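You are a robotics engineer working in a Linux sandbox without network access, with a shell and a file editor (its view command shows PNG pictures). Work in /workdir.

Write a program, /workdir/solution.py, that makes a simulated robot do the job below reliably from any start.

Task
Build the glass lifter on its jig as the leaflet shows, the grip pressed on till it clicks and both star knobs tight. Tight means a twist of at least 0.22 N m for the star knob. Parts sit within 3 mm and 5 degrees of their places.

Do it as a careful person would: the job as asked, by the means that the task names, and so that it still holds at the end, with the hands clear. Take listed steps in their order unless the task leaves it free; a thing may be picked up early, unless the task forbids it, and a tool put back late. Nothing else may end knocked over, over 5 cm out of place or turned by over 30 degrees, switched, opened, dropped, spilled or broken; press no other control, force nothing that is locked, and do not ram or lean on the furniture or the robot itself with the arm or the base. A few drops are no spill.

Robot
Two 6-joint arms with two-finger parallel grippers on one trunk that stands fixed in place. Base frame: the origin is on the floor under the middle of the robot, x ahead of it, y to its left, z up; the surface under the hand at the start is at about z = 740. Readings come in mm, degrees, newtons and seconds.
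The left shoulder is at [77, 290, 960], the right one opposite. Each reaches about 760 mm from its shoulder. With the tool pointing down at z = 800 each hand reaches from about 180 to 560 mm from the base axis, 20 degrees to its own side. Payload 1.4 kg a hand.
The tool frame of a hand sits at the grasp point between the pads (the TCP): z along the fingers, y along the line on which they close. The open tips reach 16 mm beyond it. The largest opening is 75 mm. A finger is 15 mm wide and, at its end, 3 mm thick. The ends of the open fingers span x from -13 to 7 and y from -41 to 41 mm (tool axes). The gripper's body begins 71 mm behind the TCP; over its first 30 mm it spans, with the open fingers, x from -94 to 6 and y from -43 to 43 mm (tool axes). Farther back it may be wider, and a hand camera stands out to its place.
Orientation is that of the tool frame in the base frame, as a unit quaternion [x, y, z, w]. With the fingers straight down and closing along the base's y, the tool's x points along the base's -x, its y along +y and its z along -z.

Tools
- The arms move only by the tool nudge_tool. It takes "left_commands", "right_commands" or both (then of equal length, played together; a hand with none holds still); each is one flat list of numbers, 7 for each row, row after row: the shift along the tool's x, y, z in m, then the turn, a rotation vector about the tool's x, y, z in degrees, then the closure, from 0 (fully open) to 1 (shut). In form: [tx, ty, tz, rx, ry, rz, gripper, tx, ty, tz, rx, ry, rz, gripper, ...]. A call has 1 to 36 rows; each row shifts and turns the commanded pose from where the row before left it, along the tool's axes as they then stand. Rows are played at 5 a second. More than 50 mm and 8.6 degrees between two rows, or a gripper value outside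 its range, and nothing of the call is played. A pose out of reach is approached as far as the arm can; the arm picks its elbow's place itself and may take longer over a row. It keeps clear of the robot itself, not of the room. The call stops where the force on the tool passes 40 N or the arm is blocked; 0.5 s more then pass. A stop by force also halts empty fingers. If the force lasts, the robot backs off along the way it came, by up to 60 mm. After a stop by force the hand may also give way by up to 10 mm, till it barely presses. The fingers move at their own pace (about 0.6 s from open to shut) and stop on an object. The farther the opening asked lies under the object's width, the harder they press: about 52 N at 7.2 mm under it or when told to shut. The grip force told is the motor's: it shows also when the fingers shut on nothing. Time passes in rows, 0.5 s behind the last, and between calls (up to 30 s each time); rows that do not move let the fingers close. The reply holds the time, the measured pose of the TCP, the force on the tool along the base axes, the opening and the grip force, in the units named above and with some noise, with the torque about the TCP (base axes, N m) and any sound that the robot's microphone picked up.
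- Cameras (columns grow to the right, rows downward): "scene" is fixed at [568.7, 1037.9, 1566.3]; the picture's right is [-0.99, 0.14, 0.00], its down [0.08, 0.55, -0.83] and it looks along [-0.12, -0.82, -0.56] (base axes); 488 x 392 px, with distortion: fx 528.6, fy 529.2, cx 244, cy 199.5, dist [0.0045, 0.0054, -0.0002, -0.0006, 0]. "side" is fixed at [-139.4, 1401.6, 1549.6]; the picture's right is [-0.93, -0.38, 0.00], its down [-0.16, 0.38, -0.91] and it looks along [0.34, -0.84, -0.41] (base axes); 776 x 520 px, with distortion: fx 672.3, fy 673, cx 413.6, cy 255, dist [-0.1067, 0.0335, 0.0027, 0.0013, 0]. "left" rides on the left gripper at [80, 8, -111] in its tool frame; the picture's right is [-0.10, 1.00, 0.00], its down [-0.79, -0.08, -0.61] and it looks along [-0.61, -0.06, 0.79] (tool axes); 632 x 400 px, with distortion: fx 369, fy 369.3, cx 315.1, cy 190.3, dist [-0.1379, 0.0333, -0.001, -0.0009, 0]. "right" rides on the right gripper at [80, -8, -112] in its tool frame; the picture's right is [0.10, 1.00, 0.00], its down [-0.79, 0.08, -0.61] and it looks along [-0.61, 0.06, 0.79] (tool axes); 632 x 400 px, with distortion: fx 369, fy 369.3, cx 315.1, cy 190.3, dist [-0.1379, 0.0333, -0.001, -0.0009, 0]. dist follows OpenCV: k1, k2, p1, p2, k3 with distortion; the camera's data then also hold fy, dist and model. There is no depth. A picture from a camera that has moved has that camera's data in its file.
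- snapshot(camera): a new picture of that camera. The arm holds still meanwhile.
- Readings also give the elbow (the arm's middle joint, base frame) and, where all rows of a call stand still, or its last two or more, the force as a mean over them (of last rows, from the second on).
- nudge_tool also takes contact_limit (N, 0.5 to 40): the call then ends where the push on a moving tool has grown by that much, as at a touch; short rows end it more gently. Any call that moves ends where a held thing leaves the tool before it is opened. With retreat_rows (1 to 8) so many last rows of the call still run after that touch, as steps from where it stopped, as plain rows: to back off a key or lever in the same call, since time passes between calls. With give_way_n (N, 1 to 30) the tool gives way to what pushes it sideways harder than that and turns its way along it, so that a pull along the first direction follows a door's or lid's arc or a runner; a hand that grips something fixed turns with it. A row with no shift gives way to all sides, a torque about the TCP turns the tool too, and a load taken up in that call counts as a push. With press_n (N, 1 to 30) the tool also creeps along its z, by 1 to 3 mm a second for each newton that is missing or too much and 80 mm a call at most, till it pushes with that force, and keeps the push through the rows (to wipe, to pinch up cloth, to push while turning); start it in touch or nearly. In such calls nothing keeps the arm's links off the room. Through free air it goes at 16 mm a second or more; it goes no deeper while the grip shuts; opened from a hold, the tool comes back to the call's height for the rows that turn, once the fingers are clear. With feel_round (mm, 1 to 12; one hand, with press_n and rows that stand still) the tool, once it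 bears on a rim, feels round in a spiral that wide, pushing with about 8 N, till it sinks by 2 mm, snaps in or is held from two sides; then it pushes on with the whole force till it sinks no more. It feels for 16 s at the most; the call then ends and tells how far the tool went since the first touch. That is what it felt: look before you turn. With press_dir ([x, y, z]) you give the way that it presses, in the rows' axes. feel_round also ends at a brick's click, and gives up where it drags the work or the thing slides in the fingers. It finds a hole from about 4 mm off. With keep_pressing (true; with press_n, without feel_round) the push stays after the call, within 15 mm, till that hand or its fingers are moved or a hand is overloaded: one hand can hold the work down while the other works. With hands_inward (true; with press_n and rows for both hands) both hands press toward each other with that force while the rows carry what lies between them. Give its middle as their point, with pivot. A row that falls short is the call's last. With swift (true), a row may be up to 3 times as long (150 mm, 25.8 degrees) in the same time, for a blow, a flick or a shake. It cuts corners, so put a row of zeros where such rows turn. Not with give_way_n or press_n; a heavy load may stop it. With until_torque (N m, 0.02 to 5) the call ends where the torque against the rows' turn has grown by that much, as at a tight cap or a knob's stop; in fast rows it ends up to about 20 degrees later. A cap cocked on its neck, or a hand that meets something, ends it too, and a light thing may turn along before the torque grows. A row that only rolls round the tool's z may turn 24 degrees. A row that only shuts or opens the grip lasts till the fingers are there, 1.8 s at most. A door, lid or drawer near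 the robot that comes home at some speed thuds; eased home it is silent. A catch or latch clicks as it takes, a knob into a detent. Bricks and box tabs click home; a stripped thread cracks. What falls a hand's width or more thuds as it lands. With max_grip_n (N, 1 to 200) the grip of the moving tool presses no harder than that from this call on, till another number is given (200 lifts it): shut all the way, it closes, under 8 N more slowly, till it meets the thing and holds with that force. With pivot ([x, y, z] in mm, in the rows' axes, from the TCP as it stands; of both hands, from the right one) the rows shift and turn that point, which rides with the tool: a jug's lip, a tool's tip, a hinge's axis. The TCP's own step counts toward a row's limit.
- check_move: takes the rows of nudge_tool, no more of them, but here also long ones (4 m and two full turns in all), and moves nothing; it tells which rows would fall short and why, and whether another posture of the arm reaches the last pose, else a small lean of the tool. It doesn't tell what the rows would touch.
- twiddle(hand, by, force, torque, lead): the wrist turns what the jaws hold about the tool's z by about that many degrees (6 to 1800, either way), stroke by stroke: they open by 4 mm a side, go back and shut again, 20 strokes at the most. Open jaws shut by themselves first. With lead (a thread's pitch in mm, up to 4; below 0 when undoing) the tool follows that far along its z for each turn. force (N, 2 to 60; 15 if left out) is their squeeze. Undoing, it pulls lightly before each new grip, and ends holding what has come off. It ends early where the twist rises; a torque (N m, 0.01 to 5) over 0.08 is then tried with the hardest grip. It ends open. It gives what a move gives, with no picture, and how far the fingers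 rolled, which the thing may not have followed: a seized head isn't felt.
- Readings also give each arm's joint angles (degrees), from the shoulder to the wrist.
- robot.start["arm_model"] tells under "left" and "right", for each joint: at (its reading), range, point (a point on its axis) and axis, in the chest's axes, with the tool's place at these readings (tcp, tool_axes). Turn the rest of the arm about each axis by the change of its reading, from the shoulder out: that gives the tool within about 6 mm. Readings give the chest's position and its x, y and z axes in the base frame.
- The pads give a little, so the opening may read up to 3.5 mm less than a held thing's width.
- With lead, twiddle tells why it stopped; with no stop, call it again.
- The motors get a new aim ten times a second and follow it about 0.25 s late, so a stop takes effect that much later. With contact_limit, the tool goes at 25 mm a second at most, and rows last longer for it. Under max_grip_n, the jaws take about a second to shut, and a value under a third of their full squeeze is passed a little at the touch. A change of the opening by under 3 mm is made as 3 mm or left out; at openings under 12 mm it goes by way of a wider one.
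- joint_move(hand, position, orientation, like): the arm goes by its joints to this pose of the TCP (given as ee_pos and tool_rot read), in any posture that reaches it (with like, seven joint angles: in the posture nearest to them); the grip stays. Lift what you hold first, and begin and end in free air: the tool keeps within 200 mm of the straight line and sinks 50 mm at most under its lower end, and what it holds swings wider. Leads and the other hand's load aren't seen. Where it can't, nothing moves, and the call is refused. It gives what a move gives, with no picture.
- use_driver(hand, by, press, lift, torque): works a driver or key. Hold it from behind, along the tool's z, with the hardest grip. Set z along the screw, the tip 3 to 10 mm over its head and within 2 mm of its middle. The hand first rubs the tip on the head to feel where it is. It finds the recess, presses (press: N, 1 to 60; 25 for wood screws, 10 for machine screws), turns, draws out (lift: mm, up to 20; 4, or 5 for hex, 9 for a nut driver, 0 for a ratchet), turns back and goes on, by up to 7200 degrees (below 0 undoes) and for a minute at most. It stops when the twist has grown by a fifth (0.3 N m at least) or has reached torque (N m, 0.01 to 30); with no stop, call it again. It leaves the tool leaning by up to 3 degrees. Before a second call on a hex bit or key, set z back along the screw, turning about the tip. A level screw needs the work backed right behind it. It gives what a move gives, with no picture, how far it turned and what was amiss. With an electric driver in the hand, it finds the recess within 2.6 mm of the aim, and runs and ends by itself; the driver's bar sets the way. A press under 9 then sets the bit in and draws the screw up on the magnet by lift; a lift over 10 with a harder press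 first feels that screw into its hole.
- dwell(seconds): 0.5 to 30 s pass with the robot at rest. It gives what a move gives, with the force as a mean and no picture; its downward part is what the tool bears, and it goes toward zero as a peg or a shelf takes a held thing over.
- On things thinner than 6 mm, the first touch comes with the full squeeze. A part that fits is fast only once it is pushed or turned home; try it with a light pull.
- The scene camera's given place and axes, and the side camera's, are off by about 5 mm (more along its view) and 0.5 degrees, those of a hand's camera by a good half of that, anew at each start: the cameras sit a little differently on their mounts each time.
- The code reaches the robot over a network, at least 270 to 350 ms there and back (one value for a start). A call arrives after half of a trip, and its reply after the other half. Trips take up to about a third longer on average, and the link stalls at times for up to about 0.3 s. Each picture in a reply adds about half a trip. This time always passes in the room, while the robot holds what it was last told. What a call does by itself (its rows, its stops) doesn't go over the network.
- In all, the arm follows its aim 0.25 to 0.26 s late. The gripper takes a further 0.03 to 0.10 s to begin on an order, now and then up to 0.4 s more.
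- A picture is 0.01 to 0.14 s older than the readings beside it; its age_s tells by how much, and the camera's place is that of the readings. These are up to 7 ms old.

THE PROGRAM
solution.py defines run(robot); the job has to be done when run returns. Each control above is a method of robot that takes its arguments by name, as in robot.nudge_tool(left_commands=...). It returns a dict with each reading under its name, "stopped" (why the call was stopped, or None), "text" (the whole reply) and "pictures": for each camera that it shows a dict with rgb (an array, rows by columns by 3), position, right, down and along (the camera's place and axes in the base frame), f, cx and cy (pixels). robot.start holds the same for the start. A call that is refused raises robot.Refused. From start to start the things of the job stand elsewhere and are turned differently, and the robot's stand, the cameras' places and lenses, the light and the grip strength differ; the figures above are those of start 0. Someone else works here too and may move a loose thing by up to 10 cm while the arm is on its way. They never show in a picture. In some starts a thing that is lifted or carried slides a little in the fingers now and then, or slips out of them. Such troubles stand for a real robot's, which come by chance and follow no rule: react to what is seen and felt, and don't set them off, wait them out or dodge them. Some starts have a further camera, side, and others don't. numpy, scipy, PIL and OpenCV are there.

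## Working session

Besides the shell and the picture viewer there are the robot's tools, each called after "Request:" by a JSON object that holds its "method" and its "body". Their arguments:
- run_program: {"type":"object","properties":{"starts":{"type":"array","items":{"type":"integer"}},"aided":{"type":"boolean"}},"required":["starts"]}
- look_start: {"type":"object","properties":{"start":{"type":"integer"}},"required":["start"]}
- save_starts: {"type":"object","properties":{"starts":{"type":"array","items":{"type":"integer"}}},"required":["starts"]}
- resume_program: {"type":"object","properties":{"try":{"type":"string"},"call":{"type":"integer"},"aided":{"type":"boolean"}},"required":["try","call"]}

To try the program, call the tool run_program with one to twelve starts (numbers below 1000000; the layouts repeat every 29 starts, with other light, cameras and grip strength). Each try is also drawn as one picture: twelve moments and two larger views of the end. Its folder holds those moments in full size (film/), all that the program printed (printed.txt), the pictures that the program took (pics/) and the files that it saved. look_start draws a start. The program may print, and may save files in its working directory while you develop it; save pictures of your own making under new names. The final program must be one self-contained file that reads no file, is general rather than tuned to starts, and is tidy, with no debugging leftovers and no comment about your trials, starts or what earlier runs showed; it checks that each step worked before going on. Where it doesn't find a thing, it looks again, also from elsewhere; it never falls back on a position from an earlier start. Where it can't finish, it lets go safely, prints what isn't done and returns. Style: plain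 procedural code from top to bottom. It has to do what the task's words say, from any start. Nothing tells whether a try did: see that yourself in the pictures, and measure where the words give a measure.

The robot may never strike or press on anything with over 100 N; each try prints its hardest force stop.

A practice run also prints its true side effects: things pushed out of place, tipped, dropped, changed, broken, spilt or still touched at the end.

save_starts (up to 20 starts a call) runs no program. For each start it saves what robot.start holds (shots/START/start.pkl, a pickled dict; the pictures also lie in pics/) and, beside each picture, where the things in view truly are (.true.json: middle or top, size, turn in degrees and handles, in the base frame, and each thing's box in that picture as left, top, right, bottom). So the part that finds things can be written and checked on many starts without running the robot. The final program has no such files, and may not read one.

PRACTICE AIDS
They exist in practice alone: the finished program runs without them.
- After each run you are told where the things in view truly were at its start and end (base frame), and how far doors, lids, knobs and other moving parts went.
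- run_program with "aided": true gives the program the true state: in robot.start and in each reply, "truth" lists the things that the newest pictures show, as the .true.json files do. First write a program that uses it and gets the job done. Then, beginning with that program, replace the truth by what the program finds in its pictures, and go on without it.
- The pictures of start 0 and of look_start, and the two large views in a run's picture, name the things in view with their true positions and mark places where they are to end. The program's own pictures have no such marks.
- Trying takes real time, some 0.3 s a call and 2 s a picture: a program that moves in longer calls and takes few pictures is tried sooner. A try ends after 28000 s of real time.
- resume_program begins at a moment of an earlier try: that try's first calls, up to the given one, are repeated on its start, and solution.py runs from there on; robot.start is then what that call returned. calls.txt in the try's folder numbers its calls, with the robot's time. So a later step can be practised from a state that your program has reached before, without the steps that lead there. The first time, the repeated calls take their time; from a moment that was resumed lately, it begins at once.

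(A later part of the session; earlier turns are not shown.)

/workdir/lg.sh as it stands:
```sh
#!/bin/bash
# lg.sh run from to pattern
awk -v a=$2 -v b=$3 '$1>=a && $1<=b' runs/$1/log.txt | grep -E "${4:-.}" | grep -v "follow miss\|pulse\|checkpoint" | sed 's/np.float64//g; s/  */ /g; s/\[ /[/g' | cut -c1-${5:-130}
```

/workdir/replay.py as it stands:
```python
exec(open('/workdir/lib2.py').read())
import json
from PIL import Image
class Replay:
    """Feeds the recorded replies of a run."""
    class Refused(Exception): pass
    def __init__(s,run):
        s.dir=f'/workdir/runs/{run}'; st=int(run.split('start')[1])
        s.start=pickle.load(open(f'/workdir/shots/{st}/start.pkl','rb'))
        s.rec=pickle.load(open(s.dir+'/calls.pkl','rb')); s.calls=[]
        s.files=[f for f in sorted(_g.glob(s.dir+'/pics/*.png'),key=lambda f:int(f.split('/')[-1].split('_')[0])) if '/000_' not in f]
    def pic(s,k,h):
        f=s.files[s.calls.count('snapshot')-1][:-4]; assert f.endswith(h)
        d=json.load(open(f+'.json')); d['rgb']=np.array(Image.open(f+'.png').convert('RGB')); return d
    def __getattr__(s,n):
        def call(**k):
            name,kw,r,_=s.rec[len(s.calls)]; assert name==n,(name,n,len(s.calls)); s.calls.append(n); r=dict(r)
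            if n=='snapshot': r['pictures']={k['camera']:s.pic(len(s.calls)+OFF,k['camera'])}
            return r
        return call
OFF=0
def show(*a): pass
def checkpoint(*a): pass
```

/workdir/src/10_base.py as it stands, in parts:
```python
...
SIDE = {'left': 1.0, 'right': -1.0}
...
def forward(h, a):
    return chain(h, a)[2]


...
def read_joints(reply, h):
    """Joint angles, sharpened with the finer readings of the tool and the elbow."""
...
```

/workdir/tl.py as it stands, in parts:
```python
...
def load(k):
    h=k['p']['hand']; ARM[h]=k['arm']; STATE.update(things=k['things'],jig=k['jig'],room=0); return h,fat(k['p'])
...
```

```bash
cd /workdir; cp -r src src_037; ./lg.sh 037_start200 30 135 "plan|look|held|gauge|pressed|placed|closed|bring 0|stopped|##|spotted|recheck|stock|gather" 150 | head -70
```

```text
 30 88.4 stock pad [(array([466., 391.]), np.float32(4.8)), (array([438., -420.]), (4.6))]
 30 88.4 stock spring [(array([641., 39.]), (9.3)), (array([353., -338.]), np.float32(1.9))]
 30 88.4 stock body [(array([350., -142.]), (3.4))]
 30 88.4 stock grip [(array([563., -335.]), (7.8))]
 30 88.4 stock knob [(array([548., 176.]), (5.3)), (array([702., -332.]), np.float32(3.1))]
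 30 88.4 plan pad -1 0.15 right 0.0 False
 32 122.1 right look pad [0.95 -1.27 1.46 0.17 -0.44 -0.07] 0.96 166
 34 125.8 right look pad [-0.99 0.11 1.74 0.31 -0.22 0.15] 0.95 167
 38 136.7 right closed 11.6 error [0.72 0.1 -0.05 -0.19 -0.02 0.39] after [0.67 0.09 -0.08 -0.19 -0.02 0.4 ]
 40 139.5 right held pad 11.6 [-0.13 0.31 -0.39 0.05 0.51 0.09] 0.98 127
 42 145.0 right held pad 11.6 [-0.06 -0.06 0.06 -0.11 0.06 0.03] 0.94 122
 42 145.0 right bring 0 [0.85 0.04 -20.22 -0.5 0.19 0.31]
 45 150.8 right held pad 11.6 [0.02 0.01 -0.04 -0.09 0.04 0.01] 0.93 120
 48 154.6 right held pad 11.6 [-0.01 -0.05 -0.02 -0.09 -0.03 0. ] 0.91 119
 51 158.2 right held pad 11.6 [-0.01 -0.01 0.01 -0.03 0.02 -0.04] 0.92 120
 55 170.6 right pressed [-0.66 -0.85 0.28 0.06 0.16 -0.31] [2.4, 0.2, 1.9]
 58 176.1 pad placed [-0.8 0.3 1. 0. -0.3 -1.3] 0.78 143
 58 176.1 plan pad 1 3.07 left 0.0 True
 61 191.3 left look pad [-1.24 0.67 0.11 -0.03 0.22 0.38] 0.94 165
 63 195.2 left look pad [0.12 0.2 0.34 -0. 0.13 0.15] 0.98 170
 66 203.9 left closed 11.6 error [0.65 0.17 -0.67 -0.14 -0.18 -0.19] after [0.65 0.17 -0.67 -0.14 -0.18 -0.19]
 68 206.7 left held pad 11.6 [-0.02 -0.17 -0.26 -0.22 0.07 -0.03] 0.97 112
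 76 228.0 left look pad [-0.44 0.73 0.16 -0.05 0.14 0.14] 0.94 170
 76 228.0 plan pad 1 0.75 left 16.0 False
 78 234.1 left look pad [-0.64 1.11 -0.35 0.4 0.03 -0.34] 0.92 158
 80 237.8 left look pad [0.28 -0.93 1.4 -0.03 -0. -0.1 ] 0.95 163
 84 247.7 left closed 11.6 error [-0.38 0.25 -0.11 0.23 -0.3 -0.13] after [-0.38 0.04 -0.11 0.3 -0.3 -0.13]
 86 250.6 left held pad 11.6 [0. -0.14 0.24 -0.15 0.24 0.35] 0.98 135
 88 256.9 left held pad 11.6 [-0.04 0.04 0.08 0. -0.01 0.01] 0.93 125
 88 256.9 left bring 0 [1.03 -1.09 -20.89 0.14 0.1 -0.16]
 91 262.6 left held pad 11.6 [0.09 -0.02 -0.02 0.01 0.01 -0.01] 0.88 120
 93 264.7 left held pad 11.6 [0.01 -0. -0.09 -0.03 0.01 0.02] 0.85 117
 97 278.6 left pressed [-0.15 -1.93 0.65 -0.17 -0.2 0.15] [2.1, -1.0, 2.1]
100 284.2 pad placed [1.4 -0.3 0.8 -0.1 0.3 -0.1] 0.89 147
100 284.2 plan spring -1 0.08 right 0.0 False
103 296.5 recheck poor spring 0.73 68 0.52
103 296.5 right look spring [1.01 -2.15 0.35 0.02 -0.57 -0. ] 0.73 68
105 300.3 right look spring [1.63 -1.12 0.49 -0.21 -0.86 0. ] 0.82 77
112 314.6 right closed 24.4 error [0.95 -0.02 -0.32 -0.11 0.15 0.29] after [0.95 -0.02 -0.31 -0.11 0.15 0.29]
114 317.5 right held spring 24.4 [-0.32 0.58 -0.35 -0.06 -0.46 -0. ] 0.76 47
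116 324.7 right held spring 24.4 [-0.22 0.07 -0.34 -0.14 -0.92 -0. ] 0.85 50
116 324.7 right bring 0 [0.79 0.94 -28.5 -0.22 1.77 -0.14]
119 332.1 right held spring 24.4 [0.12 0.08 0.03 -0.02 -0.08 -0. ] 0.74 44
125 340.3 right held spring 24.4 [0.05 0.05 0.01 -0.02 -0.04 -0. ] 0.75 45
127 342.7 right held spring 24.4 [0.01 -0. 0. -0.02 0.03 -0. ] 0.74 44
128 348.1 right pressed [0.13 -0.03 0.81 -0.13 -0.06 0.18] [4.4, 0.9, 3.3]
131 354.5 spring placed [-0.6 -0.7 0.3 -0.1 -0. -0. ] 0.82 68
131 354.5 plan spring 1 3.61 left 40.0 False
134 368.4 left look spring [-0.95 1.64 -2.73 -0.23 -0.53 0. ] 0.88 84
```

```bash
cd /workdir && ./lg.sh 037_start199 30 200 "plan|look|held|gauge|pressed|placed|closed|bring 0|stopped|##|spotted|recheck|stock|gather|best|lay" 150 | head -64
```

```text
 30 86.3 stock pad [(array([441., 321.]), (7.1)), (array([363., -480.]), (2.2))]
 30 86.3 stock spring [(array([511., 130.]), (11.2)), (array([614., -216.]), np.float32(8.1))]
 30 86.3 stock body [(array([327., -154.]), (3.9))]
 30 86.3 stock grip [(array([642., -397.]), (4.7))]
 30 86.3 stock knob [(array([571., 127.]), np.float32(6.6)), (array([479., -390.]), (4.2))]
 30 86.3 plan pad -1 0.26 right 0.0 False
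 32 120.5 right look pad [1.53 -0.13 1.14 0.45 -0.3 0.11] 0.96 163
 34 124.2 right look pad [1.92 1.41 1.54 0.57 -0.32 0.05] 0.9 160
 36 131.2 right closed 11.4 error [0.09 0.35 -0.95 0.03 -0.03 -0.01] after [0.1 0.29 -0.96 0.05 -0.02 -0. ]
 38 134.1 right held pad 11.4 [-0.34 0.19 -0.89 -0.06 0.39 0.05] 0.94 122
 38 134.1 right best turn 0.01
 40 140.2 right held pad 11.4 [-0.06 -0.02 0.07 0.01 0.11 -0.04] 0.93 121
 40 140.2 right bring 0 [1.79 -0.98 -16.53 -0.31 0.06 0.13]
 43 145.8 right held pad 11.4 [-0.01 0.05 0.03 -0.09 0.04 -0.02] 0.92 119
 50 155.0 right held pad 11.4 [0.02 -0.05 -0.07 0.02 0.05 -0.03] 0.94 122
 54 167.2 right pressed [-0.22 0.49 -0.42 0.1 0.07 0.14] [-0.4, 0.7, 2.0]
 57 172.7 pad placed [1.2 0.5 1. -0.1 0.1 -1.3] 0.79 145
 57 172.7 plan pad 1 1.25 left 16.0 False
 60 182.7 left look pad [0.68 0.45 0.3 0.08 -0.2 0.29] 0.97 174
 62 186.4 left look pad [-0.46 -0.25 1.2 -0.03 0.02 0.29] 0.95 168
 66 196.2 left closed 11.4 error [0.37 0.06 -0.07 0.1 0.14 -0.17] after [0.37 0.08 -0.07 0.1 0.14 -0.14]
 68 199.0 left held pad 11.4 [-0.04 -0.25 -0.36 -0.19 0.15 -0.15] 0.98 134
 68 199.0 left best turn 5.06
 70 206.3 left held pad 11.0 [3.32 0.01 11.95 -0.15 -2.1 0.11] 0.89 128
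 70 206.3 left bring 0 [3.27 -4.99 -9.16 -0.11 2.19 0.39]
 73 214.1 left held pad 11.0 [0.09 -0.06 -0.11 0.18 -0.15 -0.1 ] 0.88 125
 80 223.8 left held pad 11.0 [0.01 0.05 -0.03 0.13 -0.1 -0.07] 0.91 129
 87 232.9 left held pad 11.0 [0.03 -0.02 -0.12 0.19 -0.51 -0.08] 0.78 115
 94 242.1 left held pad 11.0 [0.12 0.09 -0.09 0.01 -0.47 -0.05] 0.87 125
102 254.3 reply nudge_tool ['stops so far: 1', 'stopped in row 24 (left hand): the arm was blocked; the commanded pose is now the measured one']
102 260.4 left stopped: stopped in row 24 (left hand): the arm was blocked; the commanded pose is now the measured one
105 269.9 left pressed [1.45 -2.24 -5.56 -0.48 0.07 0.29] [2.1, -2.0, 5.3]
106 269.9 reply nudge_tool ['stops so far: 2', 'stopped in row 23 (left hand): the arm was blocked; the commanded pose is now the measured one']
106 275.2 left stopped: stopped in row 23 (left hand): the arm was blocked; the commanded pose is now the measured one
107 276.2 left best turn inf
107 276.2 ## carry failed: a pose is out of reach
107 276.2 ## slipped pad 11.0 [483.1 3.24 796.79] [464.69 18.43 781.37]
110 279.9 ## awry [3.8 -0.04 10.81 2.11 -8.65 -0.74] 0.94
110 279.9 left lay aside pad 7.49 0.0
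117 298.3 recheck poor pad 0.48 82 0.07
117 298.3 left look pad [-0.42 -1.3 -0.34 -0.14 0.8 -0.06] 0.48 82
117 298.3 plan pad 1 1.25 left 16.0 False
119 312.8 recheck poor pad 0.52 91 0.14
119 312.8 left look pad [-0.26 0.14 0.09 -0.83 -0.23 1.04] 0.52 91
121 327.6 recheck poor pad 0.46 76 0.01
149 498.6 spotted pad tipped [408.23 340.23 742.28] 79.05 0.96 0.96
153 526.1 recheck poor pad tipped 0.88 57 0.38
153 526.1 right look pad tipped [-6.78 -0.97 5.86 -1.47 5.68 -1.02] 0.88 57
164 567.9 recheck poor pad tipped 0.0 0 0.0
178 662.4 spotted pad tipped [408.95 330.38 742.45] 78.8 0.98 0.63
186 724.4 recheck poor pad tipped 0.92 91 0.59
186 724.4 right look pad tipped [-4.4 -1.18 4.68 -0.71 4.93 -0.95] 0.92 91
194 761.6 recheck poor pad tipped 0.0 0 0.0
```

```bash
cd /workdir && ./lg.sh 037_start200 131 260 "plan|look|held|gauge|pressed|placed|closed|bring 0|stopped|##|spotted|recheck|stock|gather|lay|left jig|insert" 150 | head -56; cat > t74.py <<'E'
exec(open('tl.py').read())
C=pickle.load(open('runs/037_start199/calls.pkl','rb'))
for i in list(range(68,108)):
    n,k,r,a=C[i]
    if n!='snapshot': print(i+1,n[:5],r['left_ee_pos'],r['left_force'],read_joints(r,'left').round(1)[1:4],'aim',C[i+1][3]['left'].round(1)[1:4],(forward('left',C[i+1][3]['left'])[:3,3]).round())
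E
python t74.py
```

```text
131 354.5 spring placed [-0.6 -0.7 0.3 -0.1 -0. -0. ] 0.82 68
131 354.5 plan spring 1 3.61 left 40.0 False
134 368.4 left look spring [-0.95 1.64 -2.73 -0.23 -0.53 0. ] 0.88 84
136 372.2 left look spring [-4.6 2.28 -0.93 -0. 0.5 -0. ] 0.86 81
139 381.3 left closed 23.8 error [-0.58 0.44 -1.22 0.22 -0.27 -0.57] after [-0.23 0.42 -1.15 0.23 -0.23 -0.57]
141 384.2 left held spring 23.8 [-3.16 0.5 -1.21 0.26 7.21 -0.25] 0.77 23
143 391.7 left held spring 23.8 [0.78 -0.31 0.26 -0.04 -0.63 0.05] 0.58 18
143 391.7 left jig [-3.43 2.54 -0.36 0.12 0.14 -0.3 ] 0.85 266
143 391.7 left bring 0 [-0.21 -5.11 -22.17 -0.5 -0.62 -0.8 ]
145 395.0 reply nudge_tool ['stopped in row 11 (left hand): the held thing left the tool; the commanded pose is now the measured one']
145 398.1 left stopped: stopped in row 11 (left hand): the held thing left the tool; the commanded pose is now the measured one
146 399.2 ## slipped spring 6.6 [495.49 59.83 825.36] [493.7 50.43 801.76]
149 402.8 ## awry [-1.69 -1.37 -0.75 0.3 6.27 -0.27] 0.56
149 402.8 left lay aside spring 46.54 0.0
156 424.5 recheck poor spring 0.0 0 0.0
160 439.3 left jig [-0.89 0. -0. 0. 0. 0. ] 0.0 0
162 447.2 left jig [-0.89 0. -0. 0. 0. 0. ] 0.0 0
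164 455.4 left jig [0.4 -0.73 0.79 -0.03 0.26 -0.1 ] 0.51 325
166 461.7 left jig [0.65 1.53 -0.43 0.53 0.15 -0.11] 0.56 114
176 491.3 spotted spring [599.15 105.3 740.03] 0.29 0.81 0.89
176 491.3 plan spring 1 1.62 left 23.0 False
178 497.3 left look spring [3.17 0.3 -3.71 -0.15 -0.08 0. ] 0.84 79
180 500.9 left look spring [2.48 -0.34 -3.07 -0.36 -0.48 0. ] 0.93 91
187 515.6 left closed 24.4 error [0.6 -0.01 -0.11 -0.32 0.49 0.12] after [0.1 -0.04 -0.51 -0.32 0.45 0.12]
189 518.7 left held spring 24.4 [0.06 -0.45 -0.12 -0.05 -0.42 0.02] 0.91 60
191 524.1 left held spring 24.4 [0.32 -0.1 -0.02 0.16 -0.64 -0.07] 0.74 48
191 524.1 left jig [2.04 -1.42 -2.49 0.87 -0.18 0.38] 0.52 143
191 524.1 left bring 0 [1.01 2.01 -30.87 0.61 0.97 0.9 ]
194 530.6 left held spring 24.4 [-0.12 0.07 -0.09 -0. -0.05 0. ] 0.71 48
194 530.6 left jig [0.58 -0.14 -0.24 0.45 0.08 -0.03] 0.59 154
196 532.8 left held spring 24.4 [-0.04 0.06 -0.03 -0. -0.02 0. ] 0.79 53
196 532.8 left jig [1.23 -0.13 -0.7 0.41 -0.07 -0.1 ] 0.62 158
197 538.4 left insert [2.17 -2.26 2.96 -0.28 -0.64 0.04] [-0.7, 1.2, -0.5]
197 538.4 left pressed [2.17 -2.26 2.96 -0.28 -0.64 0.04] [-0.7, 1.2, -0.5]
200 544.0 left jig [-0.55 0.49 -2.57 0.67 -0.11 0.1 ] 0.55 143
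200 544.0 spring placed [-1.4 5. -0. 0. -0. 0. ] 0.23 13
200 544.0 plan spring 1 1.09 left 16.0 False
202 549.6 recheck poor spring 0.63 36 0.23
202 549.6 left look spring [-9.5 2.99 -3.29 -1.46 0.52 -0.01] 0.63 36
204 553.4 recheck poor spring 0.72 48 0.44
204 553.4 left look spring [-9.48 4.86 -0.94 -0.68 -0.73 0. ] 0.72 48
211 567.6 left closed 24.1 error [0.46 -0.04 -0.71 0.16 -0.19 0.1 ] after [0.41 -0.04 -0.72 0.16 -0.2 0.1 ]
213 571.6 left held spring 24.1 [0.74 -0.05 0.58 0.02 0.42 -0.01] 0.68 46
215 575.9 left held spring 24.1 [0.21 -0.03 0.17 -0. 0.08 0. ] 0.69 46
215 575.9 left jig [-0.95 0.3 -1.24 0.62 -0.07 0. ] 0.53 140
215 575.9 left bring 0 [-0.98 -4.62 -30.72 -0.04 0.4 -0.17]
218 582.0 left held spring 24.1 [0.11 -0.15 0.09 -0.01 0.04 0. ] 0.71 46
218 582.0 left jig [-0.87 0.75 -0.46 0.47 0.03 -0.11] 0.66 170
222 587.2 left held spring 24.1 [0.01 -0.17 0.02 -0.01 0.02 0. ] 0.71 45
222 587.2 left jig [-0.29 1.5 -1.48 0.58 -0.08 -0.29] 0.63 157
223 592.5 left insert [1.48 -1.41 1.84 -0.42 -0.57 0.07] [-0.7, -0.4, 0.3]
223 592.5 left pressed [1.48 -1.41 1.84 -0.42 -0.57 0.07] [-0.7, -0.4, 0.3]
226 598.0 left jig [-0.44 0.34 -3.06 0.65 -0.25 0.02] 0.56 164
226 598.0 spring placed [-0.1 2.8 -0.1 -0. -0. -0. ] 0.53 32
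226 598.0 plan body 0 1.55 right 8.0 False
229 611.9 right look body [-0.06 -0.19 1.62 0.11 -0.18 -0.14] 0.93 195
69 nudge [497.4, -19.1, 820.0] [0.7, 0.4, -1.7] [ 64.7 -48.7 -31.7] aim [ 64.3 -48.8 -32.2] [501. -20. 824.]
71 nudge [501.8, -18.3, 827.7] [-2.1, 1.5, -1.7] [ 67.7 -56.3 -26.6] aim [ 67.7 -57.1 -26.3] [503. -20. 831.]
72 nudge [494.2, -16.0, 803.4] [-11.0, 7.7, 1.6] [ 71.4 -58.4 -24.9] aim [ 72.6 -63.8 -23.4] [504. -23. 818.]
74 nudge [502.4, -21.5, 811.1] [2.2, -2.1, -0.1] [ 72.1 -61.5 -24.6] aim [ 70.4 -59.2 -25.5] [502. -21. 817.]
75 nudge [496.1, -16.8, 806.3] [2.1, -1.3, -0.6] [ 72.3 -61.  -23.5] aim [ 71.8 -61.4 -24.1] [501. -20. 814.]
76 nudge [498.7, -18.5, 806.5] [1.8, -1.9, -0.3] [ 72.2 -60.8 -24.4] aim [ 71.5 -61.4 -24.1] [502. -20. 816.]
77 nudge [497.7, -18.1, 811.5] [0.1, -0.2, -1.4] [ 71.7 -60.8 -23.7] aim [ 71.5 -61.2 -24.4] [502. -20. 816.]
78 nudge [505.6, -23.8, 823.6] [-2.5, 2.9, -0.5] [ 70.6 -61.2 -25.1] aim [ 71.3 -61.2 -24.3] [502. -20. 817.]
79 nudge [497.7, -17.3, 808.6] [1.7, -1.3, -1.1] [ 72.8 -62.4 -22.9] aim [ 71.3 -60.9 -24.4] [501. -20. 815.]
81 nudge [501.4, -20.6, 816.4] [-6.5, 4.3, -0.3] [ 71.4 -61.3 -24.2] aim [ 72.5 -62.8 -23.4] [502. -20. 814.]
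82 nudge [494.8, -16.1, 804.6] [-4.0, 3.1, 1.1] [ 72.6 -61.1 -23.2] aim [ 71.7 -61.4 -24.2] [502. -20. 815.]
83 nudge [489.6, -11.4, 795.0] [1.5, -2.1, -1.3] [ 72.9 -59.7 -23.2] aim [ 71.7 -62.  -23.8] [502. -21. 817.]
84 nudge [500.8, -20.1, 809.6] [-0.6, 0.0, -1.6] [ 71.5 -59.9 -25.3] aim [ 71.3 -61.  -24.3] [502. -20. 816.]
85 nudge [503.6, -22.0, 821.2] [-2.9, 2.5, -1.5] [ 70.4 -60.3 -25.1] aim [ 71.1 -60.3 -24.9] [502. -20. 815.]
86 nudge [508.0, -25.7, 827.0] [-2.9, 1.6, 0.0] [ 71.3 -63.3 -24.3] aim [ 71.  -60.2 -24.8] [501. -19. 815.]
88 nudge [493.7, -15.3, 804.8] [-3.6, 2.0, 0.5] [ 72.6 -61.3 -22.8] aim [ 72.2 -62.5 -23.3] [501. -20. 815.]
89 nudge [488.3, -11.4, 805.5] [-10.0, 7.0, 4.4] [ 71.  -58.3 -23. ] aim [ 71.8 -62.2 -23.5] [501. -21. 817.]
90 nudge [495.3, -17.8, 808.5] [1.9, -2.5, -1.0] [ 72.  -60.9 -23.3] aim [ 70.3 -59.9 -24.7] [501. -20. 820.]
91 nudge [499.1, -20.9, 808.4] [-0.2, 0.3, -1.6] [ 71.6 -59.9 -25.2] aim [ 71.7 -61.6 -23.9] [501. -21. 816.]
92 nudge [497.6, -19.4, 805.4] [0.7, -1.1, -1.1] [ 71.9 -59.9 -24.9] aim [ 71.3 -60.3 -24.9] [500. -21. 813.]
93 nudge [496.3, -18.6, 803.1] [2.2, -2.8, 1.4] [ 72.2 -59.9 -24.7] aim [ 71.2 -60.3 -24.9] [501. -21. 813.]
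95 nudge [498.0, -20.2, 815.1] [1.7, -0.3, -1.0] [ 71.5 -61.2 -23.6] aim [ 71.1 -60.3 -24.7] [500. -21. 815.]
96 nudge [495.7, -18.5, 811.7] [-3.9, 3.7, -2.2] [ 71.7 -61.  -23.2] aim [ 71.5 -61.6 -23.6] [500. -21. 817.]
97 nudge [493.1, -16.3, 798.4] [2.4, -2.8, 0.1] [ 73.5 -61.6 -23. ] aim [ 71.4 -61.4 -23.8] [500. -21. 817.]
98 nudge [494.9, -19.1, 807.0] [-2.7, 3.0, 4.6] [ 72.6 -61.7 -23. ] aim [ 72.2 -62.5 -23.5] [501. -21. 815.]
99 nudge [489.3, -14.4, 800.6] [-2.7, 2.7, -0.5] [ 73.1 -61.2 -22.1] aim [ 71.8 -62.1 -23.6] [500. -22. 816.]
100 nudge [500.0, -22.0, 810.2] [1.2, -0.7, -0.7] [ 73.  -63.1 -23.3] aim [ 71.9 -62.5 -23.2] [500. -22. 817.]
101 nudge [498.3, -19.9, 805.3] [-1.3, 1.4, -2.2] [ 71.5 -59.  -25.7] aim [ 72.4 -61.  -24.8] [500. -20. 806.]
102 nudge [489.6, -17.5, 795.7] [2.0, -1.3, 1.6] [ 71.2 -56.3 -26.1] aim [ 75.9 -67.7 -21.2] [498. -27. 805.]
103 joint [479.0, -8.4, 770.2] [3.0, -3.0, -1.2] [ 74.4 -57.  -24.4] aim [ 71.  -56.6 -26. ] [491. -18. 798.]
104 nudge [498.4, -18.6, 804.5] [-0.5, 0.8, 0.6] [ 65.5 -46.7 -34.5] aim [ 66.3 -47.8 -35. ] [502. -22. 803.]
105 nudge [498.5, -19.1, 803.9] [2.1, -2.0, 5.3] [ 65.8 -47.1 -34.3] aim [ 66.7 -46.3 -33.9] [493. -13. 792.]
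106 nudge [485.9, -10.0, 807.8] [0.4, -1.0, 2.8] [ 70.4 -57.6 -22.7] aim [ 74.2 -70.7 -16.9] [499. -21. 833.]
107 joint [478.0, -3.2, 785.5] [3.2, -3.5, -2.0] [ 73.6 -58.9 -21.1] aim [ 70.1 -58.  -22.6] [488. -11. 813.]
```

```bash
cd /workdir && rm -f tmp/m.png; python - <<'E'
import cv2,numpy as np,glob
def g(run,n): 
    f=sorted(glob.glob(f'runs/{run}/v{n}*.jpg'))[0]; im=cv2.resize(cv2.imread(f),None,fx=.46,fy=.46); cv2.putText(im,f.split('/')[-1],(3,14),0,.5,(0,255,255),1); return im
r='037_start200'; a=[g(r,n) for n in('143_held','147','149')]; r='037_start199'; b=[g(r,n) for n in('094_held','108','110')]; c=[g(r,n) for n in('114','117','121')]
cv2.imwrite('tmp/m.png',np.vstack([np.hstack(x) for x in(a,b,c)]))
E
cat > t75.py <<'E'
exec(open('tl.py').read())
R=[]
for run in sorted(glob.glob('runs/03[4-7]_*')+glob.glob('runs/02[6-9]_*')):
    try: C=pickle.load(open(run+'/calls.pkl','rb'))
    except Exception: continue
    for i,(n,k,r,a) in enumerate(C[:-1]):
        if n!='nudge_tool': continue
        h='left' if 'left_commands' in k else 'right'
        aim=C[i+1][3][h]
        if aim[2]>-45: continue
        q=read_joints(r,h); e=np.linalg.norm(forward(h,aim)[:3,3]-forward(h,q)[:3,3])
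        R.append((run[5:],h[0],aim[0]*SIDE[h],aim[1],aim[2],e))
import collections
G=collections.defaultdict(list)
for r in R:
    if r[4]<-54: G[r[:2]].append(r[2:])
for k,v in G.items():
    v=np.array(v)
    if len(v)>2: print(k,len(v),np.median(v,0).round(0),v[:,3].max().round())
E
python t75.py
```

```text
('026_start58', 'r') 16 [-24.  81. -59.   5.] 25.0
('026_start72', 'r') 9 [ 11.  81. -63.   3.] 7.0
('026_start74', 'r') 3 [  5.  84. -55.   4.] 8.0
('026_start76', 'l') 17 [-40.  69. -57.   9.] 13.0
('027_start102', 'l') 20 [-41.  71. -58.   7.] 19.0
('027_start103', 'r') 5 [  5.  82. -56.   4.] 12.0
('027_start106', 'r') 7 [-19.  70. -58.   5.] 18.0
('027_start87', 'r') 10 [-23.  79. -58.   8.] 15.0
('027_start97', 'l') 17 [-33.  73. -57.   7.] 12.0
('028_start123', 'r') 5 [-18.  66. -57.  11.] 17.0
('028_start130', 'l') 4 [-34.  68. -61.   7.] 16.0
('028_start133', 'r') 14 [-14.  79. -58.   4.] 19.0
('028_start134', 'l') 6 [-36.  69. -55.   7.] 8.0
('028_start135', 'r') 9 [-15.  77. -60.   9.] 12.0
('034_start161', 'r') 9 [  3.  76. -60.   2.] 9.0
('034_start24', 'l') 12 [-31.  72. -56.   5.] 14.0
('034_start25', 'l') 7 [-35.  67. -55.   4.] 81.0
('036_start25', 'r') 13 [-33.  68. -55.   7.] 11.0
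('037_start190', 'r') 3 [  9.  90. -58.   3.] 7.0
('037_start199', 'l') 30 [-36.  72. -61.  10.] 30.0
('037_start199', 'r') 38 [-59.  85. -60.  12.] 159.0
```

View /workdir/tmp/m.png

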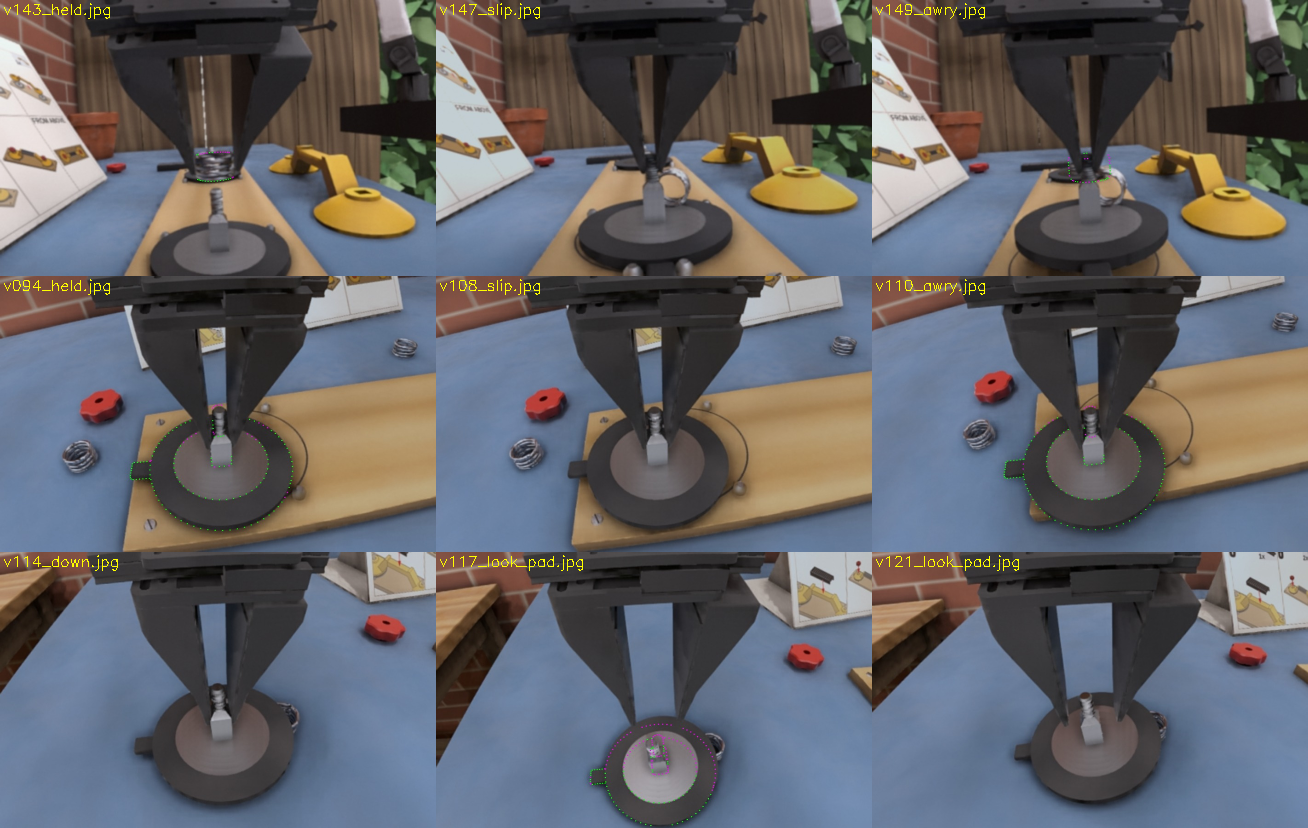

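```bash
cd /workdir && wc -l src/*.py && ls | head -100
```

```text
   224 src/10_base.py
   218 src/20_shapes.py
   172 src/30_motion.py
   240 src/40_vision.py
   191 src/50_find.py
   170 src/55_fallen.py
   129 src/57_stray.py
   307 src/60_plan.py
   149 src/70_look.py
   218 src/80_handle.py
   474 src/85_build.py
    59 src/90_run.py
  2551 total
build.py
crop.py
crops.py
data.py
dev.py
e1.py
e10.py
e11.py
e2.py
e3.py
e4.py
e5.py
e6.py
e7.py
e8.py
e9.py
ed.py
kin.py
kin0.py
lg.sh
lib.py
lib0.py
lib2.py
m_a.py
m_b.py
m_c.py
m_d.py
m_e.py
m_r.py
m_survey.py
m_t.py
models.py
mont.py
mv.py
parts.py
pics
plot.py
replay.py
runs
shape.py
shots
solution.py
src
src_022
src_023
src_026
src_027
src_028
src_034
src_036
src_037
st.py
start0
t1.py
t10.py
t11.py
t12.py
t13.py
t14.py
t15.py
t16.py
t17.py
t18.py
t19.py
t2.py
t20.py
t21.py
t22.py
t23.py
t24.py
t25.py
t26.py
t27.py
t28.py
t3.py
t30.py
t31.py
t32.py
t33.py
t34.py
t35.py
t4.py
t40.py
t41.py
t42.py
t43.py
t44.py
t45.py
t46.py
t47.py
t48.py
t49.py
t5.py
t50.py
t51.py
t52.py
t53.py
t54.py
t55.py
t56.py
```

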